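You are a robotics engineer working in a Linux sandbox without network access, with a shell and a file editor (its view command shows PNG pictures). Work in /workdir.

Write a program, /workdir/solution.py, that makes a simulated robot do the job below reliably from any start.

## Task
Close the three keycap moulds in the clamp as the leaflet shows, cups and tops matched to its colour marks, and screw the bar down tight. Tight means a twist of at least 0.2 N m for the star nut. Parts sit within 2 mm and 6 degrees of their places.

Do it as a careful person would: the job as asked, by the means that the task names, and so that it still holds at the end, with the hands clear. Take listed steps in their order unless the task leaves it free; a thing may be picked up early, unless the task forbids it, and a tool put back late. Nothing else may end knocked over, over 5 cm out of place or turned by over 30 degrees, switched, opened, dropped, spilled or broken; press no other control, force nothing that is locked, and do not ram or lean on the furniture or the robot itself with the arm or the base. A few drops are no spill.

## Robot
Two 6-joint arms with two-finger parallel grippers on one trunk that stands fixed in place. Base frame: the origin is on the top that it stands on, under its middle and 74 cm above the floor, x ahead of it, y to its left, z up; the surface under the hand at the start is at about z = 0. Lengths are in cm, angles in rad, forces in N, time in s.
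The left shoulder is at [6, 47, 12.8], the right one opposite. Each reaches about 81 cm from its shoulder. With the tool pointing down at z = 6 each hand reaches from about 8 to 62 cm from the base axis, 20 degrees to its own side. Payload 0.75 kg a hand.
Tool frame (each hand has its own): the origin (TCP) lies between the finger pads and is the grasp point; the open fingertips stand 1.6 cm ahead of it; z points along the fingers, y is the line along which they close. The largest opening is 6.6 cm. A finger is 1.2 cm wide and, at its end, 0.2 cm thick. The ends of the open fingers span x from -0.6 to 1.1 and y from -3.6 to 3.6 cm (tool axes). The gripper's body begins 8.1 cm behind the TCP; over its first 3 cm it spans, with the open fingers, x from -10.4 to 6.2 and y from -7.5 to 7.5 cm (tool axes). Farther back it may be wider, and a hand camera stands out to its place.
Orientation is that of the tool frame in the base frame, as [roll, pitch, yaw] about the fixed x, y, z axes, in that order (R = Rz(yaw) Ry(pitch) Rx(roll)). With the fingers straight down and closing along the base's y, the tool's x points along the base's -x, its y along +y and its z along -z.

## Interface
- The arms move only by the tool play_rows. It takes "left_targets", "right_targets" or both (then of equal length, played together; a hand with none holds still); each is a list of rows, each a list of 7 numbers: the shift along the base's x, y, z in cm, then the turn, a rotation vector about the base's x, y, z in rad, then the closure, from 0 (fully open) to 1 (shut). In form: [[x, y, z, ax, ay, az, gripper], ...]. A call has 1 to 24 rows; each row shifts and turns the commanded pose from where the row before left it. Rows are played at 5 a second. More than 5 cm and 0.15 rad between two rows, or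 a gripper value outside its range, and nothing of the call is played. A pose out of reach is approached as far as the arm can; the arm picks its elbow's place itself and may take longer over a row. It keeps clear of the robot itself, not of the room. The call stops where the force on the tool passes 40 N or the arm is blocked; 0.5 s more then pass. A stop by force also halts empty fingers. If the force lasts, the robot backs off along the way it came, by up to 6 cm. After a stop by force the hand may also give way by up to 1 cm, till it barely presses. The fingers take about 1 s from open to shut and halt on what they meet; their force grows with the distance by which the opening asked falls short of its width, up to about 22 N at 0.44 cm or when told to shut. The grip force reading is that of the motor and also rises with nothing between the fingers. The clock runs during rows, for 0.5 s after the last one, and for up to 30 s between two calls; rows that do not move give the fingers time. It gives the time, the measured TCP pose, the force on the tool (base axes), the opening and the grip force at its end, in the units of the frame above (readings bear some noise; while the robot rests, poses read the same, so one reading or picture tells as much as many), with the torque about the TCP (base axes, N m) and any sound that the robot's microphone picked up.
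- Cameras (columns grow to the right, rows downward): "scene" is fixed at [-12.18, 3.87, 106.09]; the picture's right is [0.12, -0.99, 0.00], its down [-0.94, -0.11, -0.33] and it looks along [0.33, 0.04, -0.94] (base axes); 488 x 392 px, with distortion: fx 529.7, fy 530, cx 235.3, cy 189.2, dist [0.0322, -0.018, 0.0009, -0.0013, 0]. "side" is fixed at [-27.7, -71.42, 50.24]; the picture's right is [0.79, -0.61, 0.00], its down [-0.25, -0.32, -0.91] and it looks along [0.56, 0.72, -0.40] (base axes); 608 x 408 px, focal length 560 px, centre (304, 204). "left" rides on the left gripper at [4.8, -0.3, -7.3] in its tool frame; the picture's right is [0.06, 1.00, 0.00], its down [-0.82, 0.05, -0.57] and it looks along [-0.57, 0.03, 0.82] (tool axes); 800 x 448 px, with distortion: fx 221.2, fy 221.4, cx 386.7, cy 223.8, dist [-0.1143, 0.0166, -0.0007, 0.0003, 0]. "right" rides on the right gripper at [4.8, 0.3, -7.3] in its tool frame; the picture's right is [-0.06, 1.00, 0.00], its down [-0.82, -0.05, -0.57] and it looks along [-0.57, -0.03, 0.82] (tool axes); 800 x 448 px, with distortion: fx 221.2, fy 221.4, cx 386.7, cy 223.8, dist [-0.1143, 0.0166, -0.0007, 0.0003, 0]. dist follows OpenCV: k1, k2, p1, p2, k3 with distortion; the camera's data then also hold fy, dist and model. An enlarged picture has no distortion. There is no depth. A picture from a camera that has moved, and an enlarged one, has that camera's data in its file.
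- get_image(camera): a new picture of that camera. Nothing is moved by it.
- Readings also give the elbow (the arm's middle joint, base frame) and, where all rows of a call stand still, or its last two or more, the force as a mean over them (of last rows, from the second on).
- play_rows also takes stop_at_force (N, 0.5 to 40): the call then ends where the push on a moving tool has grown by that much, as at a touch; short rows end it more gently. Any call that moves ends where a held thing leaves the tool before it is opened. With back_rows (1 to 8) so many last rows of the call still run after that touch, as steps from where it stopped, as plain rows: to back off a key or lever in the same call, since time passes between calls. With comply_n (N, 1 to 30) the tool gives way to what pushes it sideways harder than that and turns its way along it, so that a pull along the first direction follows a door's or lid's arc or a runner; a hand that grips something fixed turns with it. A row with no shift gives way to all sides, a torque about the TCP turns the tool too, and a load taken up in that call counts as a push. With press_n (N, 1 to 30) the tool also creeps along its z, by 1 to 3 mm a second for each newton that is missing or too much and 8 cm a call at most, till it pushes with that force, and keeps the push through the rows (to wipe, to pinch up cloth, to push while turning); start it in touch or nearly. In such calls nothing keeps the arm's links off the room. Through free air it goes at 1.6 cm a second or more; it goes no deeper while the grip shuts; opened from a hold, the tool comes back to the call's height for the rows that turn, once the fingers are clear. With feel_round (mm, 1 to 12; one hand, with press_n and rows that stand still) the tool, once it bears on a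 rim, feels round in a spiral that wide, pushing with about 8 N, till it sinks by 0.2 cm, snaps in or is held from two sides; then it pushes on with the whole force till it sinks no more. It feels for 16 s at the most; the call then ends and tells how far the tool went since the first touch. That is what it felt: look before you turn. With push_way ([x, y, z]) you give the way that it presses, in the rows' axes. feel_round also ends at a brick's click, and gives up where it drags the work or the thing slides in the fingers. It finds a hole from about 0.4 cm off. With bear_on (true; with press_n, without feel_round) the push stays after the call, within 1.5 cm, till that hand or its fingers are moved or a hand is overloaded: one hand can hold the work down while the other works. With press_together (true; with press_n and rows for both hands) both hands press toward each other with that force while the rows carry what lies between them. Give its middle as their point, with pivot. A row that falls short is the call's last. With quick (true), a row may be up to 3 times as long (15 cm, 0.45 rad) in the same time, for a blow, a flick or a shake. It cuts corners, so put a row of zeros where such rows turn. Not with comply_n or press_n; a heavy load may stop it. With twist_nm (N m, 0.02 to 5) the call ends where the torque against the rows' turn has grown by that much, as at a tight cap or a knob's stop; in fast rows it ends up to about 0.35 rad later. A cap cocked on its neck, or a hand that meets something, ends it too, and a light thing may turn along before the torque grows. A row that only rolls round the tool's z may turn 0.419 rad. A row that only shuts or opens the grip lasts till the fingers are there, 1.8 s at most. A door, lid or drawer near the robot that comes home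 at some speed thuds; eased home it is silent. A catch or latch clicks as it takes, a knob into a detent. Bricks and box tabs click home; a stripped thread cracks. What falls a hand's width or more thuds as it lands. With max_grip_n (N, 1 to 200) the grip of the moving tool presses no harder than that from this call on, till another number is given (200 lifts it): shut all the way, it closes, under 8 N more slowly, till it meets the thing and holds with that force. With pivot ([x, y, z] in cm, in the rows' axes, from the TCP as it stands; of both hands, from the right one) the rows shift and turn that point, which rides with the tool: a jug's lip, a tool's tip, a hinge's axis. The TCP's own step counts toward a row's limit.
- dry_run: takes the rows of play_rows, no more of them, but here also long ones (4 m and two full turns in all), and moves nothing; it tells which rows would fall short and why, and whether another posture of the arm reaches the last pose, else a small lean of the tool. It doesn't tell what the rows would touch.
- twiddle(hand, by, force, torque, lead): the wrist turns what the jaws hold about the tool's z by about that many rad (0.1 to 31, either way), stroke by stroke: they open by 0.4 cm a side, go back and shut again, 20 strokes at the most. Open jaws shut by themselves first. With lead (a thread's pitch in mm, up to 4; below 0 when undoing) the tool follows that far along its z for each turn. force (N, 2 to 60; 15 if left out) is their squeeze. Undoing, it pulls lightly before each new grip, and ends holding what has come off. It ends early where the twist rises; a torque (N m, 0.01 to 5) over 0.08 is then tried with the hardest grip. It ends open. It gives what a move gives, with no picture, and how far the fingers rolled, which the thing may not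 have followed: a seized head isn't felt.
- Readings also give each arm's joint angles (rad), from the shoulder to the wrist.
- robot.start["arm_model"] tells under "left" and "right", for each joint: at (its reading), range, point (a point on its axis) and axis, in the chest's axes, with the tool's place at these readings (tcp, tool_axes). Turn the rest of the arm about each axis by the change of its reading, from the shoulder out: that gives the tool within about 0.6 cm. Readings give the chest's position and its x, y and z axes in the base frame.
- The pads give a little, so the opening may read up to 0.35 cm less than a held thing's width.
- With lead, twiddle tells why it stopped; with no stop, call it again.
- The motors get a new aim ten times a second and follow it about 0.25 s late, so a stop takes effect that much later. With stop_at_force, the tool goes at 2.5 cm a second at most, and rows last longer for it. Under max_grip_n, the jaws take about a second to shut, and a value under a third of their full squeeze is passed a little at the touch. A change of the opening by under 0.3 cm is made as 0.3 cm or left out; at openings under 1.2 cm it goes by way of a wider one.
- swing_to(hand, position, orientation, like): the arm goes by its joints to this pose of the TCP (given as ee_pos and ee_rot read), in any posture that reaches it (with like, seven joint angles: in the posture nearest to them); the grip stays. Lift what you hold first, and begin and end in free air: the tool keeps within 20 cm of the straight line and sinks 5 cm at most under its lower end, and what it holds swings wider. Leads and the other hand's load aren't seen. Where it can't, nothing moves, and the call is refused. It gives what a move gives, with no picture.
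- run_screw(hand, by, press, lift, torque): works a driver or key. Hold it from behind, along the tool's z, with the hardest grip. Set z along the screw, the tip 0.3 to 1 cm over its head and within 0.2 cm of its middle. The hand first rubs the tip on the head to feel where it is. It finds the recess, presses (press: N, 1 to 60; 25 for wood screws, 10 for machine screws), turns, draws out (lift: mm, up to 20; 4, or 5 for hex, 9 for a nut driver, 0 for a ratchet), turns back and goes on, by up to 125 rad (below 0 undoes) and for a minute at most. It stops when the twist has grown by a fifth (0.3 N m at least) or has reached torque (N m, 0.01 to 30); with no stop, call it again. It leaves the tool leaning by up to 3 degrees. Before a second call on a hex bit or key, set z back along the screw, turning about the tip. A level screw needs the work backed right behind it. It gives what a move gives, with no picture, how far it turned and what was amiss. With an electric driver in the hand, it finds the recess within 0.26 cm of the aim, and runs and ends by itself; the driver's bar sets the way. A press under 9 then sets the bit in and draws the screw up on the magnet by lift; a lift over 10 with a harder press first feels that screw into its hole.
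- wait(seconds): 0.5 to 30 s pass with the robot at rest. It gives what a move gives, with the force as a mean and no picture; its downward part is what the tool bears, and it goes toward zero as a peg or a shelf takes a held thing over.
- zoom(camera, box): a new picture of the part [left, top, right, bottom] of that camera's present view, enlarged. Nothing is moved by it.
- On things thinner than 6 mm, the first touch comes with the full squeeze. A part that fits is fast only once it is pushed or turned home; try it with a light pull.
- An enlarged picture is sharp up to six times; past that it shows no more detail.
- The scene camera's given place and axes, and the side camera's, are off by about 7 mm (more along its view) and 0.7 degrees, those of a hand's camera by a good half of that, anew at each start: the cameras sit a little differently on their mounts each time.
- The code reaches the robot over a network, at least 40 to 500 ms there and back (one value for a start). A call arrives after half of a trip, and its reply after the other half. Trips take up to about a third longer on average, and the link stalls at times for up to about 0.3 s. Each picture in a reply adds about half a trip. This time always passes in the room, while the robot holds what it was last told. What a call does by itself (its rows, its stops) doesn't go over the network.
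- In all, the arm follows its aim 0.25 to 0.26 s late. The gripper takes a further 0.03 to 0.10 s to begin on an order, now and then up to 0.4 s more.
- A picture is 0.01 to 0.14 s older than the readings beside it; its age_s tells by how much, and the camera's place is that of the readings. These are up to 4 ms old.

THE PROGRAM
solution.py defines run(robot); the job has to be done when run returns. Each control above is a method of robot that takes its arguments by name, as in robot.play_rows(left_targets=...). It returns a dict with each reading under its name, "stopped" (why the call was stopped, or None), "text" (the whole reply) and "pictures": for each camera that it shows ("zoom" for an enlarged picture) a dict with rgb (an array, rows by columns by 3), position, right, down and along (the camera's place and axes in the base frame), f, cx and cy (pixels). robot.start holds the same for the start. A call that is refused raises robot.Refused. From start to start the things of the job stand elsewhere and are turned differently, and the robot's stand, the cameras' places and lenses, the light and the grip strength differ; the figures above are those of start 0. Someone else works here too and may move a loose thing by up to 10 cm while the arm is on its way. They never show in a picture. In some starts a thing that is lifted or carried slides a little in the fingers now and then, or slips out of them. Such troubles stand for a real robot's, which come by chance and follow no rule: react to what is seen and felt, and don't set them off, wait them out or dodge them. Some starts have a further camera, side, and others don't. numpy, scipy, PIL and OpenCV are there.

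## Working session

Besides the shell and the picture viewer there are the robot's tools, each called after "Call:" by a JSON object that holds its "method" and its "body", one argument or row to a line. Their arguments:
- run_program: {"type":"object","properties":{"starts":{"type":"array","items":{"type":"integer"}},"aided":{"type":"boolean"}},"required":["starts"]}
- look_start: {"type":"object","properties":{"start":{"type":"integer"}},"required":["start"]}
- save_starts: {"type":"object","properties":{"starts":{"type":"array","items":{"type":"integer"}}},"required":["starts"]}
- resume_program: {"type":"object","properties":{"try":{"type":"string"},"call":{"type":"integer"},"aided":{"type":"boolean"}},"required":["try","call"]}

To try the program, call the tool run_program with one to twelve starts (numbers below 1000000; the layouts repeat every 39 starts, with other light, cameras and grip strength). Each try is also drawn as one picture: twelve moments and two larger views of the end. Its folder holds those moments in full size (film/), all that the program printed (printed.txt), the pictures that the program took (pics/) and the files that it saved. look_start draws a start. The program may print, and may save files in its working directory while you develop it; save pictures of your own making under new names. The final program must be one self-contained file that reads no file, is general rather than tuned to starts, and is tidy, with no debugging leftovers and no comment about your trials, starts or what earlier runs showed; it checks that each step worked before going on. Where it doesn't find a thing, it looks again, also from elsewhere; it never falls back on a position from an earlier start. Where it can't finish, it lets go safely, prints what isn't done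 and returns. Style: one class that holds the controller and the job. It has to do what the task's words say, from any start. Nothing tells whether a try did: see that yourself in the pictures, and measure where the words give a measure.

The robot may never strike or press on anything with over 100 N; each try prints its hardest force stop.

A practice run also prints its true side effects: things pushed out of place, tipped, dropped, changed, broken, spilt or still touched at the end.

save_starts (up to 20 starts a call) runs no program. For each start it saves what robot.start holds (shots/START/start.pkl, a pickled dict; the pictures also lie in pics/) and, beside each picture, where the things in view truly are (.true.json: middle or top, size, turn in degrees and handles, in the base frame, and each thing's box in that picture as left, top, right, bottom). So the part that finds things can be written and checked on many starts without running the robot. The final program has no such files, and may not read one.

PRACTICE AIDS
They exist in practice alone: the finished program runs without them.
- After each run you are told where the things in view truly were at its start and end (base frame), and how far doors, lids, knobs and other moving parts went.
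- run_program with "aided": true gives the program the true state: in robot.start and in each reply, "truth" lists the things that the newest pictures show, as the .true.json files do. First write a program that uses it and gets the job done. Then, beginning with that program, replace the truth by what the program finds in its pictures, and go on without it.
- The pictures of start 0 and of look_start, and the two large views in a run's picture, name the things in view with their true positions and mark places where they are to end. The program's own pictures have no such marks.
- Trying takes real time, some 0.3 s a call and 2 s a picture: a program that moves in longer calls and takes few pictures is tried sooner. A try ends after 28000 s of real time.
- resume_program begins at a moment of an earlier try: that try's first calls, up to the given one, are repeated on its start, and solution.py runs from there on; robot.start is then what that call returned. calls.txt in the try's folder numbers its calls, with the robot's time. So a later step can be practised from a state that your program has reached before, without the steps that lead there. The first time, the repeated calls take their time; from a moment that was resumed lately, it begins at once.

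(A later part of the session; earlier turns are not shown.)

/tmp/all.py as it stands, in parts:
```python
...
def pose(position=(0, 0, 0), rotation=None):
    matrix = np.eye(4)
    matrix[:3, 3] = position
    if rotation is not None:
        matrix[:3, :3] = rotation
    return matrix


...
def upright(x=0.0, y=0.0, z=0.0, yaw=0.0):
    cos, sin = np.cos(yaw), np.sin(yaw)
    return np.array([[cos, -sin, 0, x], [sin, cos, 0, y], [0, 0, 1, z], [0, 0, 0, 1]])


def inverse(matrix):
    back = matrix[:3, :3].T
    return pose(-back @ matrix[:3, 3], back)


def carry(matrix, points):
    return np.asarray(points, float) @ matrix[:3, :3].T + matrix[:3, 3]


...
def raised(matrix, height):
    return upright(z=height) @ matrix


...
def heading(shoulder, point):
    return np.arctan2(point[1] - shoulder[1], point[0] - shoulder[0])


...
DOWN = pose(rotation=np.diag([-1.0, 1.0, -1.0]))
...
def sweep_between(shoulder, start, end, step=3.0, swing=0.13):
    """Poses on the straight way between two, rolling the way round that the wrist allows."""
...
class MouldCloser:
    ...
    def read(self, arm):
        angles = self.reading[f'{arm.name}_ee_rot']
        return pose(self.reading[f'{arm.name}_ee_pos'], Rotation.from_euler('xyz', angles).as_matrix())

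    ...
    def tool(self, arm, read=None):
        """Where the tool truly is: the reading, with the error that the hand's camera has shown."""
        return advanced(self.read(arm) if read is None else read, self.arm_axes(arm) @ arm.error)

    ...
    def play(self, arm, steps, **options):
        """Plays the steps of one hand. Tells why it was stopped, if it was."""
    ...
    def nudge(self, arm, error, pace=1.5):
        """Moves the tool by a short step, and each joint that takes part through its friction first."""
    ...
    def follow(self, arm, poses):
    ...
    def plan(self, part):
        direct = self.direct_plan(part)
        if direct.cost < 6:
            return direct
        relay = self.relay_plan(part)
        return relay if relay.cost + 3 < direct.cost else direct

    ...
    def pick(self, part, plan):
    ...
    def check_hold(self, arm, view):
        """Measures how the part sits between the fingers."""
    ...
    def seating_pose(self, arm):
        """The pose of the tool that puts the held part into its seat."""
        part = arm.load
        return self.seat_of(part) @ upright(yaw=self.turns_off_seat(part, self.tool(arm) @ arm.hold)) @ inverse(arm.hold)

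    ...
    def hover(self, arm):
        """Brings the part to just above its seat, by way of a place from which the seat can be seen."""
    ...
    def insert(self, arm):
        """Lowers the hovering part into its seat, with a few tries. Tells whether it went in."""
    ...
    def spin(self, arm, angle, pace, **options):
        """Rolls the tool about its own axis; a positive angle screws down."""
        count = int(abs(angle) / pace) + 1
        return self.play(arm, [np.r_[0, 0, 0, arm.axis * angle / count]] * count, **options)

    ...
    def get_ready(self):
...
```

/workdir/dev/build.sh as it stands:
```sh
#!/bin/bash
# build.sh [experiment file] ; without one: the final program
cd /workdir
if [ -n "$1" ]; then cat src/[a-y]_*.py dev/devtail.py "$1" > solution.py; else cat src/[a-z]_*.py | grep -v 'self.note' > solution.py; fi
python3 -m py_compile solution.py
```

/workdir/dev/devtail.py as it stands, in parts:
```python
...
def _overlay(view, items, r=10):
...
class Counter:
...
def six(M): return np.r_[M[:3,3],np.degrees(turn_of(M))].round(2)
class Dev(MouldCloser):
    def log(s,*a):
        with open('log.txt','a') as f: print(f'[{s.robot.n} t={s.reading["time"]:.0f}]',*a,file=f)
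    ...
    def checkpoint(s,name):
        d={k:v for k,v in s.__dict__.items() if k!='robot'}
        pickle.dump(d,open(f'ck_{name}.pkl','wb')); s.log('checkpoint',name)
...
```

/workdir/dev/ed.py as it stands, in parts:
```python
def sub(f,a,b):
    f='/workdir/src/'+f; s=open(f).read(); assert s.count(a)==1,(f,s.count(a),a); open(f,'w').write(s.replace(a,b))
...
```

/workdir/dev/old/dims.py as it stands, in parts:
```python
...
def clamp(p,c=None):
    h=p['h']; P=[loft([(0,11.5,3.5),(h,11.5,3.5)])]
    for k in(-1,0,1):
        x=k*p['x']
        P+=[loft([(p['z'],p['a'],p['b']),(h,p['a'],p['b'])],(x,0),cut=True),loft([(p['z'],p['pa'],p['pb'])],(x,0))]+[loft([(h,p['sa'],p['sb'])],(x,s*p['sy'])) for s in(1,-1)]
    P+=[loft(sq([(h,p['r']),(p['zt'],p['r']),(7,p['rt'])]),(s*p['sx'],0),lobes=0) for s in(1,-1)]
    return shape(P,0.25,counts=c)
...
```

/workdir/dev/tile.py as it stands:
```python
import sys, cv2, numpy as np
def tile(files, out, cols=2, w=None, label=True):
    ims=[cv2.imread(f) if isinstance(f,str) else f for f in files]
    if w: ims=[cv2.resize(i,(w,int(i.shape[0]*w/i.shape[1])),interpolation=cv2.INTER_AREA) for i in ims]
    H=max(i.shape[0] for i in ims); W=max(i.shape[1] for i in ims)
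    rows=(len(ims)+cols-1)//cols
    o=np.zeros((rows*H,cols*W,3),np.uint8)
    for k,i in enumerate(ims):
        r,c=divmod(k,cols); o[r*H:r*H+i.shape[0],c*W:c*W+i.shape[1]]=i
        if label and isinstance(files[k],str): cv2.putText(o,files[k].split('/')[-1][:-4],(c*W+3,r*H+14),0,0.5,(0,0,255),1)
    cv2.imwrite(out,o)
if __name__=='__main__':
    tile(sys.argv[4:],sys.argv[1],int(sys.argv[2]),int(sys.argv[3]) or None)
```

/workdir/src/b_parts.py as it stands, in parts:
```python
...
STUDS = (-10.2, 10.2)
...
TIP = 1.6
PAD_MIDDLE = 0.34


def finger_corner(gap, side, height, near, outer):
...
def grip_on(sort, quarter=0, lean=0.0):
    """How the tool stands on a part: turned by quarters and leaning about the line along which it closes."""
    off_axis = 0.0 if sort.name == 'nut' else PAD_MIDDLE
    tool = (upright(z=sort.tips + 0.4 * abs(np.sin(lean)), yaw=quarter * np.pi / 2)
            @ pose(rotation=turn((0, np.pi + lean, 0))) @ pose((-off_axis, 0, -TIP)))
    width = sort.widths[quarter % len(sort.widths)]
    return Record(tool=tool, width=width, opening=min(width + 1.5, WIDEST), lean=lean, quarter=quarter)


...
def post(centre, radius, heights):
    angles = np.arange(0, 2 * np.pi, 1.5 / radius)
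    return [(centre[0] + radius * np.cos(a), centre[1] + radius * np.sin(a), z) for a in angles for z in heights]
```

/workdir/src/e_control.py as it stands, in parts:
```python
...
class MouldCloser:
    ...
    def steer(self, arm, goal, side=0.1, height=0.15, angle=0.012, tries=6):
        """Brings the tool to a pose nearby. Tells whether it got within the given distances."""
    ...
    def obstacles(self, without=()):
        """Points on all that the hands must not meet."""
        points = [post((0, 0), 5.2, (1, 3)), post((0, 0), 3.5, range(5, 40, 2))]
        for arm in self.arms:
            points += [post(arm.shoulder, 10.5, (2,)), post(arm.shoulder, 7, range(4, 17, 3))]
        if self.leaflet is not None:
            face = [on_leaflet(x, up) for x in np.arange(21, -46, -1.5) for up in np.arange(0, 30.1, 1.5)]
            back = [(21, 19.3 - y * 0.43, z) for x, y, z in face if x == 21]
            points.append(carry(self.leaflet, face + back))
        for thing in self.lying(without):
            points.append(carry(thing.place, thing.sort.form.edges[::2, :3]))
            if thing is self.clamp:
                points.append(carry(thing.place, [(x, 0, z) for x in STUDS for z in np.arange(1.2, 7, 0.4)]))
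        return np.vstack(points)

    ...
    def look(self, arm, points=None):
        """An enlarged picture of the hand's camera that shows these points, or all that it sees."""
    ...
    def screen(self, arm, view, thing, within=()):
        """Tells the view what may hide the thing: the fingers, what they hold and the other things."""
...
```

```bash
cd /workdir && cat dev/devtail.py; cat dev/x24.py; cat dev/x23.py; cat dev/lib.py; cat dev/lg.sh; cat dev/ed.py; ls runs | tail -30; df -h /workdir | tail -1
```

```text
# ================================================================ development only
import pickle, time, sys, os
np.set_printoptions(precision=3, suppress=True, linewidth=200)
def _overlay(view, items, r=10):
    im=np.ascontiguousarray(view.rgb.astype(np.uint8)[...,::-1])
    for form,place in items:
        pts,px,nm=edges_in(view,form,place)
        if len(px)==0: continue
        off,st=steps_across(view,px,nm,5)
        o,s,sc=pick_steps(off,st,np.zeros(len(px)),1.3)
        for p,q in zip(px,sc):
            cv2.circle(im,tuple(np.rint(p*8).astype(int)),r,(0,255,0) if q>0.4 else (0,0,255),-1,cv2.LINE_AA,3)
    return im
KEEP=False
class Counter:
    def __init__(s,robot): s.r=robot; s.n=0; s.start=robot.start; s.Refused=robot.Refused
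    def __getattr__(s,k):
        f=getattr(s.r,k)
        def g(**kw):
            s.n+=1; return f(**kw)
        return g
def six(M): return np.r_[M[:3,3],np.degrees(turn_of(M))].round(2)
class Dev(MouldCloser):
    def log(s,*a):
        with open('log.txt','a') as f: print(f'[{s.robot.n} t={s.reading["time"]:.0f}]',*a,file=f)
    def note(s,tag,view=None,thing=None,found=None,*more):
        if not hasattr(found,'quality'): return s.log(tag,*[x for x in (view,thing,found,*more) if x is not None])
        s.k=getattr(s,'k',0)+1
        s.log(f'#{s.k}',tag,thing.sort.name,six(found.place),f'q={found.quality:.2f} n={found.count}',(found.spread*[10,10,10,57,57,57]).round(2),*more)
        os.makedirs('ov',exist_ok=True)
        if KEEP or found.quality<0.6: pickle.dump(dict(jpg=cv2.imencode('.jpg',view.rgb.astype(np.uint8),[1,97])[1],f=view.f,centre=view.centre,camera=view.camera,solids=view.solids,name=thing.sort.name,stack=tuple((p.sort.name,p.x+p.bearer.x,p.sort.seat+p.bearer.sort.seat) for p in s.stacked()),found=found.place,place=thing.place),open(f'ov/{s.k:03d}_{tag}_{thing.sort.name}.pkl','wb'))
        cv2.imwrite(f'ov/{s.k:03d}_{tag}_{thing.sort.name}.jpg',_overlay(view,[(s.stack() if thing is s.clamp and tag!='bearer' else next((s.held_form(a) for a in s.arms if a.load is thing),thing.sort.form),found.place)]))
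    def checkpoint(s,name):
        d={k:v for k,v in s.__dict__.items() if k!='robot'}
        pickle.dump(d,open(f'ck_{name}.pkl','wb')); s.log('checkpoint',name)
    @classmethod
    def restore(cls,robot,path):
        s=cls.__new__(cls); s.__dict__.update(pickle.load(open(path,'rb'))); s.robot=robot
        for t in [s.clamp,*s.parts]: t.sort=SORTS[t.sort.name]
        if 'left_ee_pos' in robot.start: s.reading=robot.start
        return s
    def force(s,arm): return np.r_[s.reading[f'{arm.name}_wrist_force'],s.reading[f'{arm.name}_ft_torque']]
    def err(s,arm,goal): return (difference(goal,s.tool(arm))*[10,10,10,57.3,57.3,57.3]).round(1)
    def rel(s,part,place): return six(inverse(s.seat_of(part)@upright(yaw=s.turns_off_seat(part,place)))@place)
OFFS=((0.4,0,0),(-0.4,0,0.008),(0.25,-0.15,-0.015),(0,0.35,0),(-0.3,-0.1,0))
def run(robot):
    import glob
    ck=sorted(glob.glob('/workdir/runs/041_start50/ck_heldbar*.pkl'))[0]
    s=Dev.restore(Counter(robot),ck); s.robot.n=int(ck.split('bar')[-1][:-4])
    arm=next(a for a in s.arms if a.load); entry=2.4
    note=s.note; s.note=lambda tag,*a: None if tag in('lower','hold','stopped','sight') else note(tag,*a)
    for off in OFFS:
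        s.hover(arm); s.aim(arm,0.4,0.0,KNOWN)
        goal=s.seating_pose(arm)@upright(off[0],off[1],0,off[2])
        s.steer(arm, raised(goal, entry + 0.6), 0.07, 0.15, 0.006, tries=6)
        left=s.lower(arm,goal,0.8); s.log('TRIAL',off,s.err(arm,goal),s.force(arm),six(s.clamp.place))
        for k in range(4):
            if left<0.1: break
            t=s.reading['time']
            st=s.play(arm,[np.zeros(6)]*2,press_n=8,feel_round=6)
            s.log('felt',round(s.reading['time']-t,1),s.err(arm,goal),s.force(arm),[l[-22:] for l in s.reading['text'].split('\n') if 'first touch' in l],(st or '')[29:75])
            left=-difference(goal,s.tool(arm))[2]
        s.aim(arm,0.4,0.0,NEAR); s.log('seen',s.rel(s.bar,s.tool(arm)@arm.hold))
        s.relax(arm); s.rise(arm,5-left); s.log('up',s.err(arm,goal),s.force(arm))
def run(robot):
    import re
    s=Dev(Counter(robot))
    for arm in s.arms:
        start=s.tool(arm)
        back = upright(min(start[0, 3], 28), start[1, 3], 25) @ DOWN
        s.follow(arm, sweep_between(arm.shoulder, start, back) + sweep_between(arm.shoulder, back, s.parking(arm)))
        s.play(arm,[np.zeros(6)]*2)
    res=[]
    for arm,sg in ((s.arms[1],1),(s.arms[0],-1)):
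     for head in ((0.0,0.5,0.9,1.5) if sg>0 else (-0.9,)):
      for z,lean in ((2,0),(7,0),(12,0),(20,0),(2,0.35),(2,-0.35)):
        line=[]
        for rl in np.linspace(-2.8,2.8,9):
            now=s.read(arm)
            goals=[upright(*(arm.shoulder[:2]+d*np.array([np.cos(head),np.sin(head)])),z,head+rl)@DOWN@pose(rotation=turn((0,lean,0))) for d in range(28,9,-1)]
            ps=sweep_between(arm.shoulder,now,goals[0],100,1.5)+goals[1:]
            rows=[[*map(float,difference(b,a).round(3)),0.3] for a,b in zip([now]+ps,ps)][:24]
            t=s.robot.dry_run(**{f'{arm.name}_targets':rows})['text']
            m=re.search(r'\(row (\d+): ([^;]*);',t)
            if m:
                k=int(m.group(1))-1-(len(ps)-len(goals)); line.append(f'{28-k+1:3d}'+('b' if 'body' in m.group(2) else '?'))
                res.append((arm.name,head,z,lean,rl,28-k+1,m.group(2)))
            else: line.append('  ok')
        s.log(arm.name,head,z,lean,*line)
    print(set(r[-1] for r in res)); pickle.dump(res,open('near.pkl','wb'))
import glob as _g
_src=''.join(open(_f).read() for _f in sorted(_g.glob('/workdir/src/[a-z]_*.py'))); open('/tmp/all.py','w').write(_src); exec(compile(_src,'/tmp/all.py','exec')); MouldCloser.note=lambda *a:None
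np.set_printoptions(precision=3, suppress=True, linewidth=200)
import pickle,json
def six(M): return np.r_[M[:3,3],np.degrees(turn_of(M))].round(2)
def load_view(p):
    d=pickle.load(open(p,'rb')); rgb=cv2.imdecode(d['jpg'],1).astype(np.float32)
    return Record(rgb=rgb,tone=np.log(cv2.GaussianBlur(rgb,(0,0),0.8)+20),**{k:d[k] for k in('f','centre','camera','solids','name','found','place')})
def load_pic(p):
    j=json.load(open(p[:-4]+'.json')); j['rgb']=cv2.imread(p)[...,::-1]; return view_of(j)
def overlay(view, items, r=10):
    im=np.ascontiguousarray(view.rgb.astype(np.uint8)[...,::-1])
    for form,place in items:
        pts,px,nm=edges_in(view,form,place)
        if len(px)==0: continue
        off,st=steps_across(view,px,nm,5)
        o,s,sc=pick_steps(off,st,np.zeros(len(px)),1.3)
        for p,q in zip(px,sc):
            cv2.circle(im,tuple(np.rint(p*8).astype(int)),r,(0,255,0) if q>0.4 else (0,0,255),-1,cv2.LINE_AA,3)
    return im
#!/bin/bash
# lg.sh run [from-pattern] : compact log
sed -n "/${2:-.}/,\$p" /workdir/runs/$1/log.txt | sed -E 's/ +/ /g; s/ t=[0-9]+//; s/\[ /[/g; s/ \]/]/g; s/(#[0-9]+ sight .* n=[0-9]+ \[[^]]*\]).*/\1/' | grep -v checkpoint | cut -c1-${W:-170}
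def sub(f,a,b):
    f='/workdir/src/'+f; s=open(f).read(); assert s.count(a)==1,(f,s.count(a),a); open(f,'w').write(s.replace(a,b))
def between(f,a,b,new):
    f='/workdir/src/'+f; s=open(f).read(); i=s.index(a); j=s.index(b,i) if b else len(s); open(f,'w').write(s[:i]+new+s[j:])
030_start0
030_start1
030_start2
030_start3
031_start2
032_start2
033_start2
034_start2
035_start2
036_start2
037_start2
038_start2
039_start2
040_start2
041_start43
041_start44
041_start45
041_start46
041_start47
041_start48
041_start49
041_start50
041_start51
041_start52
041_start53
041_start54
042_start0
043_start0
044_start50
045_start50
/dev/vda        252G  3.2G   78G   4% /
```

```bash
cd /workdir && for r in 43 44 45 46 47 48 49 50 51 52 53 54; do echo -n "$r: "; grep -E "hovering|SEATED|MISHAP" runs/041_start$r/log.txt | sed -E 's/^\[[^]]*\] //' | awk '{ if ($1=="hovering") printf "%s", $2; else if ($1=="SEATED") printf "%s ", $2; else printf "! " }'; echo; done; W=150 dev/lg.sh 041_start47 PLAN | sed -n 1,75p
```

```text
43: 0123cup 0cup 0cup 0core 0core 0core 0top 0top 01top 0bar 0nut 0nut 
44: 012cup 0cup 0123012cup 0core 0core 0core 0top 0top 0top 0bar 0nut 0nut 
45: 0cup ! 0cup 0cup 0core 0core 0core 0top 0top 0top 0bar 0nut 0nut 
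46: ! 01cup 0cup 0cup 0core 0core 0core 0top 0top 0top 0bar 0nut ! ! ! ! ! ! ! ! ! ! 
47: 012301cup 012cup 0cup 0core 0core 0core 0top 0top 01top 01bar 0nut 0nut 
48: 0cup 0cup 01cup 0core 0core ! 0core 0top 0top 01top 0bar 0nut 0nut 
49: ! 0cup 0cup 0cup 0core 0core 0core 0top 0top 0top ! 0bar 0nut 0nut ! ! ! ! 
50: 0cup 0cup 012cup 0core 0core 0core 0top 0top 0top 0123012301230bar 0nut 0nut 
51: ! 0cup 01230cup 0cup 0core 0core ! ! 0core 0top 0top 0top 0bar 0nut 01nut 
52: 01cup 01cup 01cup 0core 0core 0core 0top ! 0top 01top 01230bar 0nut 0nut ! 
53: 01230cup 0cup 0cup 0core ! 0core 0core 0top 0top 0top 0bar 0nut 0nut 
54: 0cup 0cup 0cup 0core 0core 0core 0top 0top 0top 
[25] PLAN cup 0.037302688018737484 ('left', 0, False)
[32] #6 sight cup [18.28 26.04 0.33 -0.63 0.76 130.18] q=0.82 n=567 [0.19 0.17 0.31 0.45 0.5 0.25]
[35] #7 sight cup [18.22 26.14 -0.05 0.18 0.17 129.9] q=0.82 n=589 [0.11 0.08 0.14 0.25 0.31 0.15]
[42] at grip [-0.5 0.6 -1.3 -0.3 -0.1 0.] [1.2 -3. -1.8 0.03 0.02 -0.02]
[43] gap 3.29 30.7
[45] #8 hold cup [18.3 26.21 3.02 0.28 -0.17 129.65] q=0.79 n=554 [0.11 0.08 0.12 0.22 0.27 0.17] [0.2 -0.3 0.2 0.2 0.1 -0.3]
[48] #9 hold cup [22.2 7.41 3.73 0.06 0.02 101.42] q=0.82 n=555 [0.13 0.1 0.14 0.21 0.35 0.22] [-0. -0. -0. 0.1 -0. 0.]
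[48] #10 sight clamp [23.54 0.9 -0.2 -0.35 -0.33 100.71] q=0.84 n=236 [0.11 0.16 0.22 0.14 0.14 0.09]
[48] #11 bearer clamp [23.49 0.9 -0. 0. -0.01 100.71] q=0.84 n=236 [0.11 0.14 0.15 0.11 0.11 0.09] [-0. -0. -0. -0.01 -0.01 0.01]
[52] #12 hold cup [22.6 6.33 2.48 -0.98 0.58 100.78] q=0.83 n=555 [0.13 0.11 0.15 0.23 0.38 0.24] [-0. 0. -0. -0. -0. 0.]
[52] #13 sight clamp [23.46 0.88 0.03 0.03 0.02 100.63] q=0.86 n=262 [0.12 0.11 0.19 0.13 0.12 0.09]
[52] #14 bearer clamp [23.46 0.88 -0. 0. -0. 100.63] q=0.86 n=262 [0.12 0.1 0.14 0.11 0.1 0.09] [-0. 0. -0. 0. -0. -0.]
[53] hovering 0 [0.3 -0.4 -9.8 -0.2 -0.1 -0.] [0.8 0.5 0.9 -0.05 -0.02 -0.04] 1.8
[54] lower [0.2 0.1 -7.2 -0.1 -0.1 -0.1] [0.8 -1.3 1.7 0.08 0.02 -0.08]
[55] lower [0.1 0.4 -5.4 -0.1 -0.1 -0.1] [1. -0.8 4. 0.06 0.1 -0.08]
[56] lower [0.1 0.4 -5.4 -0.1 -0.1 -0.1] [-0.7 4.1 8.2 -0.05 0.15 -0.09]
[57] lower [0.1 0.3 -5.3 -0.1 -0.1 -0.1] [-1.3 3. 10.3 0.13 0.26 -0.09]
[60] #15 hold cup [22.24 6.89 1.65 0.45 -0.1 100.46] q=0.82 n=555 [0.12 0.11 0.14 0.22 0.33 0.21] [-0. -0. 0.1 0. 0. -0.]
[60] #16 sight clamp [23.49 0.88 0. -0.02 -0.06 100.54] q=0.81 n=213 [0.14 0.14 0.18 0.12 0.09 0.11]
[60] #17 bearer clamp [23.49 0.88 -0. 0. 0. 100.54] q=0.81 n=212 [0.14 0.13 0.13 0.1 0.08 0.11] [-0. 0. -0. 0. -0. -0.]
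[61] hovering 1 [-0.2 0.5 -10.2 0. 0.1 -0.2] [-0.3 1.3 -3.3 -0.07 0. -0.06] 1.8
[62] lower [-0.9 2.3 -6.9 0.7 0.3 -0.] [0.2 -1.3 2.1 0.07 -0.01 0.03]
[63] lower [-0.7 1.9 -5.8 0.4 0.3 -0.] [0.8 -0.4 3.9 -0.14 -0.04 -0.01]
[64] lower [-0.7 1.9 -5.8 0.4 0.3 -0.] [1.6 -2. 7.4 0.05 0.13 -0.01]
[65] lower [-0.7 1.9 -5.7 0.7 0.3 -0.] [1. -4.2 9.6 0.01 0.17 -0.06]
[68] #18 hold cup [22.36 6.89 1.95 0.11 -0.25 100.7] q=0.83 n=555 [0.12 0.1 0.14 0.21 0.34 0.21] [0. 0. -0. -0. -0. -0.1]
[68] #19 sight clamp [23.47 0.87 -0.01 0.03 -0.04 100.56] q=0.81 n=236 [0.13 0.12 0.18 0.11 0.1 0.1]
[68] #20 bearer clamp [23.47 0.87 -0. 0. -0. 100.56] q=0.81 n=236 [0.13 0.11 0.13 0.1 0.09 0.1] [0. -0. -0. -0. -0. 0.]
[70] hovering 2 [0.1 -0.6 -9.4 -0.3 -0.1 0.] [-2.3 5.9 -0.6 -0.07 -0.06 -0.05] 1.8
[71] lower [-0.8 2.2 -7. 0.4 0.2 -0.] [-0.1 -0.8 2.1 0.09 -0.01 -0.07]
[72] lower [-0.8 2.5 -6. 0.5 0.2 -0.] [0.6 -1.6 5.1 0.04 0.06 -0.08]
[73] lower [-0.8 2.6 -6. 0.5 0.2 0.] [1.7 -3.4 8.5 0.09 0.1 -0.1]
[74] lower [-0.8 2.7 -6. 0.8 0.2 0.] [2.3 -3.6 8.6 0.01 0.17 -0.05]
[75] lower [-0.7 2.7 -5.9 0.9 0.3 0.] [0.8 -5.4 9.5 -0.05 0.15 -0.03]
[78] #21 hold cup [22.32 6.94 1.93 -0.12 0.08 100.54] q=0.83 n=554 [0.12 0.1 0.14 0.2 0.34 0.21] [-0. -0. -0. 0. -0.1 0.]
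[78] #22 sight clamp [23.48 0.88 -0. -0.01 -0. 100.56] q=0.79 n=221 [0.13 0.14 0.18 0.12 0.1 0.1]
[78] #23 bearer clamp [23.47 0.88 -0. -0. -0. 100.57] q=0.79 n=221 [0.13 0.13 0.13 0.1 0.09 0.1] [0. -0. -0. -0. 0. 0.]
[81] hovering 3 [0.1 0.6 -10.2 0. -0.1 0.1] [-0.2 0.8 -3.9 -0.03 -0.05 0.04] 1.8
[82] lower [-1.2 2. -7.3 0.2 0.2 -0.3] [1. -0.9 2.3 0.01 0.03 -0.05]
[83] lower [-0.7 1.5 -6.2 0.2 0.2 -0.2] [0.9 -2.4 3.4 0.07 0.13 0.05]
[84] lower [-0.8 1.6 -6.2 0.2 0.2 -0.] [0.1 -0.1 4.5 0.09 -0.07 0.1]
[85] lower [-0.7 1.7 -6.1 0.2 0.2 -0.] [1.5 -3.1 9.5 0.04 0.12 0.01]
[91] #24 hold cup [17.84 25.88 1.98 0.1 0.41 -0.22] q=0.80 n=553 [0.08 0.1 0.11 0.3 0.16 0.18] [0. -0. -0. 0.2 -0. 0.1]
[93] lower [0.4 0.8 -10.2 0.2 -0.2 0.2] [-0.1 -1. 2.1 0.08 0.04 -0.06]
[94] lower [-0.2 0.1 -5.8 0.2 -0.2 0.1] [0.1 -1.3 1.9 0.05 0.04 0.]
[95] lower [-0.4 0.3 -2.3 0.1 -0.1 -0.2] [1.5 -0.3 3. 0.08 0.07 -0.03]
[96] lower [-0.7 0.7 -1.8 0.2 0.1 -0.] [-1.7 3.5 17.7 0.02 0.37 -0.13]
[99] PLAN cup 0.12396669471103205 ('left', 0, False)
[105] #25 sight cup [18.14 26. 0.19 0.1 0.47 0.49] q=0.80 n=578 [0.15 0.19 0.29 0.57 0.33 0.23]
[108] #26 sight cup [18.14 25.98 -0.01 -0.01 0.24 0.22] q=0.78 n=590 [0.09 0.11 0.13 0.33 0.2 0.15]
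[115] at grip [0.3 1.1 -2.3 0.8 0.2 -0.1] [2.3 -3.7 -1.2 0.06 0.02 -0.05]
[116] gap 3.29 29.4
[118] #27 hold cup [18.01 25.86 2.86 -0.18 0.3 0.01] q=0.80 n=560 [0.09 0.1 0.11 0.29 0.17 0.17] [0.8 -0.9 0.1 0.1 0.2 -0.1]
[121] #28 hold cup [22.36 6.81 3.68 0.9 -0.4 -79.26] q=0.82 n=560 [0.13 0.11 0.15 0.21 0.36 0.22] [-0.1 0.1 -0. -0.2 -0.1 -0.]
[121] #29 sight clamp [23.55 0.88 -0.13 -0.49 -0.12 100.71] q=0.86 n=302 [0.11 0.11 0.18 0.12 0.12 0.09]
[121] #30 bearer clamp [23.51 0.9 0. -0.01 0. 100.7] q=0.86 n=302 [0.11 0.1 0.13 0.1 0.1 0.09] [0. 0. 0. -0. 0.01 -0.]
[125] #31 hold cup [22.43 6.62 2.43 -0.22 -0.29 -79.04] q=0.83 n=559 [0.12 0.11 0.14 0.21 0.35 0.23] [0. -0. -0. 0. 0.1 -0.]
[125] #32 sight clamp [23.48 0.89 -0.02 0.05 0.03 100.63] q=0.88 n=268 [0.1 0.11 0.19 0.12 0.1 0.09]
[125] #33 bearer clamp [23.49 0.89 -0. 0.01 0. 100.62] q=0.88 n=268 [0.1 0.1 0.14 0.1 0.09 0.08] [0. 0. -0. 0.01 -0. -0.01]
[126] hovering 0 [0.2 0.5 -9.7 0.2 -0.1 0.2] [-0.7 -1.7 1.8 0.1 0.01 0.04] 1.7
[127] lower [-0.7 1. -5.7 0.2 0.1 0.] [0.6 -1.6 2.9 0.1 0.02 -0.03]
[128] lower [-0.6 0.7 -5.3 0.2 0.1 0.] [0.3 -2.6 8.2 0.07 -0.06 -0.01]
[129] lower [-0.4 0.2 -5.3 0.4 -0.1 -0.2] [-0.8 0.2 9.8 0.06 0.14 -0.06]
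[132] #34 hold cup [22.29 7.01 1.86 0.08 0.67 -79.14] q=0.84 n=558 [0.12 0.11 0.14 0.21 0.33 0.21] [0.2 -0.1 -0.1 0.1 0.4 0.]
[132] #35 sight clamp [23.49 0.9 -0.01 0.07 -0.02 100.58] q=0.79 n=225 [0.14 0.14 0.18 0.11 0.09 0.1]
[132] #36 bearer clamp [23.49 0.89 -0. 0. -0. 100.58] q=0.79 n=225 [0.14 0.12 0.13 0.09 0.08 0.1] [-0. 0. -0. -0. -0. -0.]
[138] hovering 1 [0.5 -0.4 -11.1 0.1 0.1 0.] [0.7 -1.4 2.2 0.07 0.06 -0.08] 1.7
[139] lower [0.2 0.2 -7.2 0.1 0.1 0.] [0.6 -1.2 1.6 0.09 0.07 0.03]
[140] lower [0.4 -1.1 -1.3 -0.3 -0.1 0.2] [-0.3 1.2 1.2 -0.04 -0.03 0.05]
[141] lower [0.1 -0.4 -0.2 -0.2 -0.1 -0.1] [-0.8 0.7 5.3 0.21 0.1 0.02]
[142] lower [-0. -0.3 -0.2 -0.1 -0.1 -0.1] [-2.1 2.1 8.2 0.26 0.05 0.03]
[143] lower [-0.2 -0.2 -0.2 -0.1 -0. -0.2] [-1.3 0.9 11.9 0.5 0.12 0.02]
[148] #37 sight clamp [23.53 0.89 -0. -0.1 -0.08 100.7] q=0.87 n=224 [0.12 0.13 0.17 0.12 0.11 0.1]
[148] #38 on clamp cup [22.42 6.77 0.82 0.08 -0.07 -79.3] q=0.79 n=557 [0.16 0.17 0.22 0.34 0.45 0.21] REL [0.02 0.02 0.02 0.1 -0. 0.]
[148] SEATED cup
```

```bash
cd /workdir && cat > dev/x25.py <<'EOF'
def run(robot):
    s=Dev(Counter(robot))
    arm=s.arms[0]
    def rep(tag): 
        r=s.read(arm); s.log(tag,r[:3,3],np.degrees(r[:2,2]),'axis',np.degrees(arm.axis[:2]),np.array(s.reading['left_joint angles']))
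    for x,y in ((25,10),(30,-3)):
        goal=upright(x,y,16,heading(arm.shoulder,(x,y))+2.6)@DOWN
        s.follow(arm,sweep_between(arm.shoulder,s.tool(arm),goal)); s.play(arm,[np.zeros(6)]*2); rep('there')
        s.nudge(arm,np.r_[0,0,0,0.1,0.05,0]); arm.axis=DOWN[:3,2]; rep('tilted')
        s.reading=s.robot.swing_to(hand='left',position=[*map(float,goal[:3,3])],orientation=[*map(float,Rotation.from_matrix(goal[:3,:3]).as_euler('xyz'))],like=list(s.reading['left_joint angles']))
        print(s.reading['text'][:400]); rep('swung')
        s.play(arm,[np.zeros(6)]*2); rep('rest')
        for k in range(4): s.spin(arm,1.3,0.4); rep('spun')
        for k in range(4): s.spin(arm,-1.3,0.4); rep('back')
EOF
dev/build.sh dev/x25.py
```

```text
(no output)
```

Call:
{"method": "run_program", "body": {
  "starts": [0]
}}

```text
start 0: the program ran to its end; ended at 44 s after 26 calls; force stops 0; side effects: none; picture: runs/046_start0/film.png
truly, at the start (base frame, cm): mould clamp middle [22.4, 1.2, 3.5], turned -83.0 degrees; mould cup middle [14.8, 19.9, 1.4], turned 65.0 degrees; mould cup middle [25.2, 21.3, 1.4], turned 45.0 degrees; mould cup middle [30.7, 34.8, 1.4], turned 29.0 degrees; stem core middle [8.3, -0.5, 1.2], turned 116.0 degrees; stem core middle [6.0, 11.1, 1.2], turned 48.0 degrees; stem core middle [13.4, -16.3, 1.2], turned 111.0 degrees; mould top middle [13.9, -25.1, 0.8], turned -84.0 degrees; mould top middle [39.1, -17.4, 0.8], turned -39.0 degrees; mould top middle [23.4, -16.9, 0.8], turned -98.0 degrees; pressure bar middle [32.6, 6.7, 0.5], turned -92.0 degrees; star nut middle [12.1, 8.0, 0.7], turned 99.0 degrees; star nut middle [43.6, -30.4, 0.7], turned -6.0 degrees; mould leaflet middle [47.8, 19.9,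 13.3], turned -94.0 degrees; green t-shirt middle [69.6, -30.0, 0.2], its own corners (two of the hem, then the upper outer ends) [[87.9, -16.5, 0.2], [87.8, -43.4, 0.5], [60.9, -50.9, 0.3], [60.9, -9.1, 0.3]], the middle of its top edge [53.6, -30.0, 0.2], 100% lying open; volume knob middle [34.2, 45.1, 0.8], turned -90.0 degrees
truly, at the end (base frame, cm): mould clamp middle [22.4, 1.2, 3.5], turned -83.0 degrees; mould cup middle [14.8, 19.9, 1.4], turned 65.0 degrees; mould cup middle [25.2, 21.3, 1.4], turned 45.0 degrees; mould cup middle [30.7, 34.8, 1.4], turned 29.0 degrees; stem core middle [8.3, -0.5, 1.2], turned 116.0 degrees; stem core middle [6.0, 11.1, 1.2], turned 48.0 degrees; stem core middle [13.4, -16.3, 1.2], turned 111.0 degrees; mould top middle [13.9, -25.1, 0.8], turned -84.0 degrees; mould top middle [39.1, -17.4, 0.8], turned -39.0 degrees; mould top middle [23.4, -16.9, 0.8], turned -98.0 degrees; pressure bar middle [32.6, 6.7, 0.5], turned -92.0 degrees; star nut middle [12.1, 8.0, 0.7], turned 99.0 degrees; star nut middle [43.6, -30.4, 0.7], turned -6.0 degrees; mould leaflet middle [47.8, 19.9, 13.3], turned -94.0 degrees; green t-shirt middle [69.6, -30.0, 0.2], its own corners (two of the hem, then the upper outer ends) [[87.9, -16.5, 0.2], [87.8, -43.4, 0.5], [60.9, -50.9, 0.3], [60.9, -9.1, 0.3]], the middle of its top edge [53.6, -30.0, 0.2], 100% lying open
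time: 7.4
left_ee_pos: [24.88, 9.89, 14.82]
left_ee_rot: [3.128, 0.03, -1.642]
left_wrist_force: [3.0, -7.0, 1.0]
left_ft_torque: [0.06, -0.02, -0.03]
left_finger_gap: 6.59
left_finger_force: 0.2
left_joint angles: [1.101, 0.236, 0.0, 1.529, -0.003, 1.408, 2.601]
left_elbow: [11.81, 35.6, 40.59]
right_ee_pos: [37.78, -25.72, 21.76]
right_ee_rot: [-3.129, -0.017, -3.136]
right_wrist_force: [-0.9, -
time: 28.8
left_ee_pos: [30.1, -3.09, 14.06]
left_ee_rot: [3.124, 0.03, -1.654]
left_wrist_force: [5.7, -12.9, 2.7]
left_ft_torque: [0.08, -0.03, 0.06]
left_finger_gap: 6.59
left_finger_force: 0.0
left_joint angles: [1.122, 0.892, 0.0, 0.443, 0.0, 1.84, 2.608]
left_elbow: [17.79, 22.6, 27.01]
right_ee_pos: [37.79, -25.72, 21.76]
right_ee_rot: [-3.129, -0.017, -3.136]
right_wrist_force: [-1.4, -1.6
```

```bash
cd /workdir && W=200 dev/lg.sh 046_start0
```

```text
[2] there [25.21 10.02 15.82] [0.081 2.292] axis [1.125 0.715] [1.101 0.234 0. 1.497 -0.019 1.445 2.599]
[3] tilted [25.11 10.15 15.66] [-2.625 8.503] axis [0. 0.] [1.105 0.311 0. 1.398 -0.026 1.587 2.599]
[4] swung [24.88 9.89 14.82] [-0.655 1.77] axis [0. 0.] [1.101 0.236 0. 1.529 -0.003 1.408 2.601]
[5] rest [24.86 9.87 14.79] [-0.669 1.542] axis [0. 0.] [1.101 0.236 0. 1.531 -0.002 1.405 2.601]
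[6] spun [24.83 9.94 14.79] [-0.862 1.548] axis [0. 0.] [1.1 0.234 0. 1.532 0. 1.405 1.311]
[7] spun [24.92 10.07 14.78] [-0.774 1.664] axis [0. 0.] [1.098 0.234 0. 1.534 -0.002 1.407 0.012]
[8] spun [24.89 10.1 14.78] [-0.783 1.749] axis [0. 0.] [1.098 0.232 0. 1.536 -0.002 1.407 -1.288]
[9] spun [24.91 10. 14.78] [-0.772 1.379] axis [0. 0.] [1.098 0.232 0. 1.536 0. 1.401 -2.588]
[10] back [24.92 9.99 14.78] [-0.719 1.402] axis [0. 0.] [1.098 0.232 0. 1.536 0. 1.401 -1.312]
[11] back [24.92 9.99 14.78] [-0.637 1.347] axis [0. 0.] [1.098 0.232 0. 1.536 0. 1.401 -0.01]
[12] back [24.91 9.97 14.78] [-0.795 1.398] axis [0. 0.] [1.098 0.232 0. 1.536 0.002 1.4 1.288]
[13] back [24.93 10.04 14.78] [-0.663 1.434] axis [0. 0.] [1.098 0.232 0. 1.538 -0.002 1.401 2.587]
[15] there [29.98 -2.72 16.24] [-0.042 -0.227] axis [0.678 -1.437] [1.121 0.824 0. 0.497 0.002 1.817 2.611]
[16] tilted [29.93 -2.69 16.19] [-0.859 1.852] axis [0. 0.] [1.122 0.935 0. 0.283 0. 1.958 2.611]
[17] swung [30.1 -3.09 14.06] [-0.862 1.796] axis [0. 0.] [1.122 0.892 0. 0.443 0. 1.84 2.608]
[18] rest [30.09 -3.01 13.83] [-1.003 2.099] axis [0. 0.] [1.122 0.892 0. 0.452 0. 1.838 2.608]
[19] spun [30.05 -2.95 14.42] [-0.846 1.742] axis [0. 0.] [1.122 0.881 0. 0.449 0.002 1.845 1.306]
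[20] spun [30.04 -2.92 13.8] [-1.096 2.269] axis [0. 0.] [1.122 0.885 0. 0.464 0. 1.836 0.009]
[21] spun [30.09 -2.92 14.43] [-0.857 1.816] axis [0. 0.] [1.122 0.883 0. 0.447 -0.002 1.845 -1.292]
[22] spun [30.09 -3. 14.38] [-0.805 1.715] axis [0. 0.] [1.122 0.892 0. 0.433 0. 1.85 -2.592]
[23] back [30.04 -2.89 13.94] [-1.036 2.175] axis [0. 0.] [1.122 0.883 0. 0.464 0. 1.836 -1.312]
[24] back [30.07 -2.9 14.7] [-0.6 1.617] axis [0. 0.] [1.122 0.878 0. 0.447 -0.002 1.847 -0.009]
[25] back [29.99 -2.86 14.5] [-0.891 1.86] axis [0. 0.] [1.122 0.878 0. 0.456 0.002 1.845 1.286]
[26] back [30.08 -2.99 14.17] [-0.837 1.699] axis [0. 0.] [1.122 0.88 0. 0.463 0. 1.833 2.588]
```

```bash
cd /workdir && rm -rf src_old3 && cp -r src src_old3 && python3 - <<'EOF'
import sys; sys.path.insert(0,'dev')
from ed import *
sub('b_parts.py',"""    off_axis = 0.0 if sort.name == 'nut' else PAD_MIDDLE
""","""    off_axis = OFF_AXIS.get(sort.name, PAD_MIDDLE)
""")
sub('b_parts.py',"""PAD_MIDDLE = 0.34
""","""PAD_MIDDLE = 0.34
OFF_AXIS = {'nut': 0.0, 'bar': -4.5}  # a nut turns about the tool's axis; a hole of the bar lies under the camera
""")
sub('e_control.py',"""            points += [post(arm.shoulder, 10.5, (2,)), post(arm.shoulder, 7, range(4, 17, 3))]
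""","""            points += [post(arm.shoulder, radius, range(1, 17, 3)) for radius in (7, 10.5)]
""")
EOF
cat > dev/x26.py <<'EOF'
KEEP=True
def run(robot):
    s=Dev(Counter(robot)); s.get_ready()
    part=s.bar; plan=s.plan(part); arm=plan.arm
    s.log('PLAN',plan.cost,arm.name,plan.spot is not None)
    s.pick(part,plan)
    def shots(tag):
        held=s.tool(arm)@arm.hold
        for k,x in enumerate(sorted(STUDS,key=lambda x:-carry(arm.hold,(x,0,0))[0])):
            v=s.look(arm,carry(held,[(x-1.5,-2,1),(x+1.5,2,1),(x,0,-1.5)])); s.screen(arm,v,part)
            cv2.imwrite(f'{tag}{k}.jpg',_overlay(v,[(part.sort.form,held),(s.clamp.sort.form,s.clamp.place)],8))
    for k in range(2):
        s.reading=s.robot.wait(seconds=15)
        s.check_hold(arm,s.look(arm)); s.log('HOLD',six(inverse(arm.hold@plan.grip.tool)))
    shots('air')
    s.checkpoint(f'heldbar{s.robot.n}')
    s.hover(arm); s.log('HOLD',six(inverse(arm.hold@plan.grip.tool)))
    goal=s.seating_pose(arm)
    s.steer(arm,raised(goal,3.0),0.07,0.15,0.006,tries=10); shots('over')
    s.steer(arm,raised(goal,3.0)@pose((0,2.2,0)),0.1,0.15,0.006,tries=3); shots('aside')
EOF
dev/build.sh dev/x26.py
```

```text
(no output)
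```

Call:
{"method": "run_program", "body": {
  "starts": [50,46]
}}

```text
start 50: the program crashed; ended at 69 s after 40 calls; force stops 0; side effects: none; picture: runs/047_start50/film.png
truly, at the start (base frame, cm): mould clamp middle [20.3, 7.4, 3.5], turned -88.0 degrees; mould cup middle [3.8, 20.3, 1.4], turned -129.0 degrees; mould cup middle [26.7, 39.1, 1.4], turned -122.0 degrees; mould cup middle [12.9, 11.2, 1.4], turned 176.0 degrees; stem core middle [15.5, -13.8, 1.2], turned 73.0 degrees; stem core middle [9.1, -11.7, 1.2], turned -27.0 degrees; stem core middle [34.9, -20.1, 1.2], turned -15.0 degrees; mould top middle [22.9, -19.0, 0.8], turned -145.0 degrees; mould top middle [12.1, -0.3, 0.8], turned 148.0 degrees; mould top middle [32.7, -7.7, 0.8], turned -178.0 degrees; pressure bar middle [30.2, 13.4, 0.5], turned -89.0 degrees; star nut middle [19.5, 25.1, 0.7], turned 166.0 degrees; star nut middle [22.9, -9.1, 0.7], turned 145.0 degrees; mould leaflet middle [45.2, 27.3, 13.3], turned -93.0 degrees; green t-shirt middle [64.6, -20.0, 0.2], its own corners (two of the hem, then the upper outer ends) [[82.9, -6.5, 0.2], [82.8, -33.4, 0.5], [55.9, -40.9, 0.3], [55.9, 0.9, 0.3]], the middle of its top edge [48.6, -20.0, 0.2], 100% lying open; folded green t-shirt middle [71.4, 13.5, 3.0], turned 91.0 degrees
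truly, at the end (base frame, cm): mould clamp middle [20.3, 7.4, 3.5], turned -88.0 degrees; mould cup middle [3.8, 20.3, 1.4], turned -129.0 degrees; mould cup middle [26.7, 39.1, 1.4], turned -122.0 degrees; mould cup middle [12.9, 11.2, 1.4], turned 176.0 degrees; stem core middle [15.5, -13.8, 1.2], turned 73.0 degrees; stem core middle [9.1, -11.7, 1.2], turned -27.0 degrees; stem core middle [34.9, -20.1, 1.2], turned -15.0 degrees; mould top middle [22.9, -19.0, 0.8], turned -145.0 degrees; mould top middle [12.1, -0.3, 0.8], turned 148.0 degrees; mould top middle [32.7, -7.7, 0.8], turned -178.0 degrees; pressure bar middle [31.5, 23.3, 0.5], turned -89.0 degrees; star nut middle [19.5, 25.1, 0.7], turned 166.0 degrees; star nut middle [22.9, -9.1, 0.7], turned 145.0 degrees; mould leaflet middle [45.2, 27.3, 13.3], turned -93.0 degrees; volume knob middle [29.2, 55.1, 0.8], turned -90.0 degrees; pad keycap middle [24.4, 55.1, 0.6], turned -88.0 degrees
Traceback (most recent call last):
  File "solution.py", line 1656, in run
    s.pick(part,plan)
    ~~~~~~^^^^^^^^^^^
  File "solution.py", line 1226, in pick
    self.locate(arm, part, 0.7)
    ~~~~~~~~~~~^^^^^^^^^^^^^^^^
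  File "solution.py", line 1216, in locate
    raise RuntimeError(f'the {part.sort.name} is not where it was')
RuntimeError: the bar is not where it was

start 46: the program ran to its end; ended at 115 s after 69 calls; force stops 0; side effects: cast bar is still touched; picture: runs/047_start46/film.png
truly, at the start (base frame, cm): mould clamp middle [21.1, -4.5, 3.5], turned -101.0 degrees; mould cup middle [20.6, -22.7, 1.4], turned -10.0 degrees; mould cup middle [9.5, -7.8, 1.4], turned -161.0 degrees; mould cup middle [8.5, 4.9, 1.4], turned 54.0 degrees; stem core middle [31.2, -15.5, 1.2], turned 86.0 degrees; stem core middle [16.5, 12.7, 1.2], turned 3.0 degrees; stem core middle [28.1, -20.9, 1.2], turned -164.0 degrees; mould top middle [29.3, -34.2, 0.8], turned 177.0 degrees; mould top middle [38.6, -42.1, 0.8], turned 96.0 degrees; mould top middle [10.0, -25.6, 0.8], turned -78.0 degrees; pressure bar middle [31.9, -0.3, 0.5], turned -92.0 degrees; star nut middle [24.0, 12.5, 0.7], turned 130.0 degrees; star nut middle [16.1, -34.9, 0.7], turned 124.0 degrees; pad keycap middle [34.2, 44.9, 0.6], turned -93.0 degrees; pad keycap middle [34.2, 49.7, 0.6], turned -87.0 degrees; volume knob middle [34.2, 40.1, 0.8], turned -90.0 degrees
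truly, at the end (base frame, cm): mould clamp middle [21.1, -4.5, 3.5], turned -101.0 degrees; mould cup middle [20.6, -22.7, 1.4], turned -10.0 degrees; mould cup middle [9.5, -7.8, 1.4], turned -161.0 degrees; mould cup middle [8.5, 4.9, 1.4], turned 54.0 degrees; stem core middle [31.2, -15.5, 1.2], turned 86.0 degrees; stem core middle [16.5, 12.7, 1.2], turned 3.0 degrees; stem core middle [28.1, -20.9, 1.2], turned -164.0 degrees; mould top middle [29.3, -34.2, 0.8], turned 177.0 degrees; mould top middle [38.6, -42.1, 0.8], turned 96.0 degrees; mould top middle [10.0, -25.6, 0.8], turned -78.0 degrees; pressure bar middle [18.9, -4.1, 8.2], turned -101.0 degrees; star nut middle [24.0, 12.5, 0.7], turned 130.0 degrees; star nut middle [16.1, -34.9, 0.7], turned 124.0 degrees; pad switch middle [24.6, 54.5, 0.8], turned -89.0 degrees; pad switch middle [19.8, 54.5, 0.8], turned -96.0 degrees; pad switch middle [24.6, 49.7, 0.8], turned -84.0 degrees
```

```bash
cd /workdir && for r in 50 46; do W=170 dev/lg.sh 047_start$r PLAN; done; cd runs; python3 ../dev/tile.py /tmp/t.png 3 600 047_start50/{air0,over0,aside0,air1,over1,aside1}.jpg 047_start46/{air0,over0,aside0,air1,over1,aside1}.jpg
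```

```text
[26] PLAN 0.9383930902881659 left False
[34] #6 sight bar [30.08 13.17 0.09 0.3 0.01 91.5] q=0.92 n=253 [0.27 0.3 0.79 0.57 1.56 0.11]
[40] #7 sight bar [30.59 14.09 0.12 0.08 -0.31 90.51] q=0.53 n=241 [0.27 0.82 1.1 0.75 1.65 0.13]
[26] PLAN 0.06649666486654544 right False
[30] #6 sight bar [31.74 -0.07 0.1 -0.1 0.12 87.63] q=0.92 n=254 [0.25 0.28 0.71 0.49 1.52 0.1]
[34] #7 sight bar [31.75 -0. -0.03 -0.01 0.07 87.69] q=0.93 n=254 [0.22 0.19 0.43 0.29 1.41 0.09]
[40] at grip [-0.9 0.7 0. -0.3 0.1 0.1] [6.1 7.7 -1.1 -0.07 0.09 -0.05]
[41] gap 2.95 33.2
[44] #8 hold bar [31.67 -0.06 2.28 0.09 0.77 87.48] q=0.87 n=337 [0.07 0.19 0.31 0.21 0.27 0.05] [-0.2 -0.2 0. -0. -0.3 0.2]
[47] #9 hold bar [31.66 -0.07 2.27 0.02 0.86 87.5] q=0.88 n=327 [0.08 0.28 0.35 0.23 0.27 0.05] [0.1 -0. 0.2 0. 0.1 -0.]
[47] HOLD [0.1 0.02 -0.05 0. -0.06 -0.49]
[50] #10 hold bar [31.66 -0.06 2.26 -0. 0.87 87.53] q=0.88 n=327 [0.08 0.25 0.34 0.22 0.27 0.05] [0.1 0. 0.2 -0. 0. -0.]
[50] HOLD [0.09 0.02 -0.06 0.01 -0.08 -0.46]
[56] #11 hold bar [17.1 -3.29 8.77 -0.03 -0.23 79.22] q=0.82 n=337 [0.08 0.19 0.31 0.2 0.27 0.05] [-0.1 0.3 -0.1 -0. 0.2 -0.1]
[56] #12 sight clamp [20.76 -4.13 -0.05 0.34 0.27 79.76] q=0.75 n=516 [0.32 0.16 0.6 0.25 0.3 0.16]
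[59] HOLD [0.11 -0.01 -0.04 0.02 -0.27 -0.37][ WARN:0@0.006] global loadsave.cpp:275 findDecoder imread_('047_start50/air0.jpg'): can't open/read file: check file path/integrity
[ WARN:0@0.006] global loadsave.cpp:275 findDecoder imread_('047_start50/over0.jpg'): can't open/read file: check file path/integrity
[ WARN:0@0.006] global loadsave.cpp:275 findDecoder imread_('047_start50/aside0.jpg'): can't open/read file: check file path/integrity
[ WARN:0@0.006] global loadsave.cpp:275 findDecoder imread_('047_start50/air1.jpg'): can't open/read file: check file path/integrity
[ WARN:0@0.006] global loadsave.cpp:275 findDecoder imread_('047_start50/over1.jpg'): can't open/read file: check file path/integrity
[ WARN:0@0.006] global loadsave.cpp:275 findDecoder imread_('047_start50/aside1.jpg'): can't open/read file: check file path/integrity
Traceback (most recent call last):
  File "/workdir/runs/../dev/tile.py", line 13, in <module>
    tile(sys.argv[4:],sys.argv[1],int(sys.argv[2]),int(sys.argv[3]) or None)
    ~~~~^^^^^^^^^^^^^^^^^^^^^^^^^^^^^^^^^^^^^^^^^^^^^^^^^^^^^^^^^^^^^^^^^^^^
  File "/workdir/runs/../dev/tile.py", line 4, in tile
    if w: ims=[cv2.resize(i,(w,int(i.shape[0]*w/i.shape[1])),interpolation=cv2.INTER_AREA) for i in ims]
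                                   ^^^^^^^
AttributeError: 'NoneType' object has no attribute 'shape'
```

View /tmp/t.png

```text
The path /tmp/t.png does not exist. Please provide a valid path.
```

```bash
cd /workdir/runs; python3 ../dev/tile.py /tmp/t.png 3 620 047_start46/{air0,over0,aside0,air1,over1,aside1}.jpg
```

```text
(no output)
```

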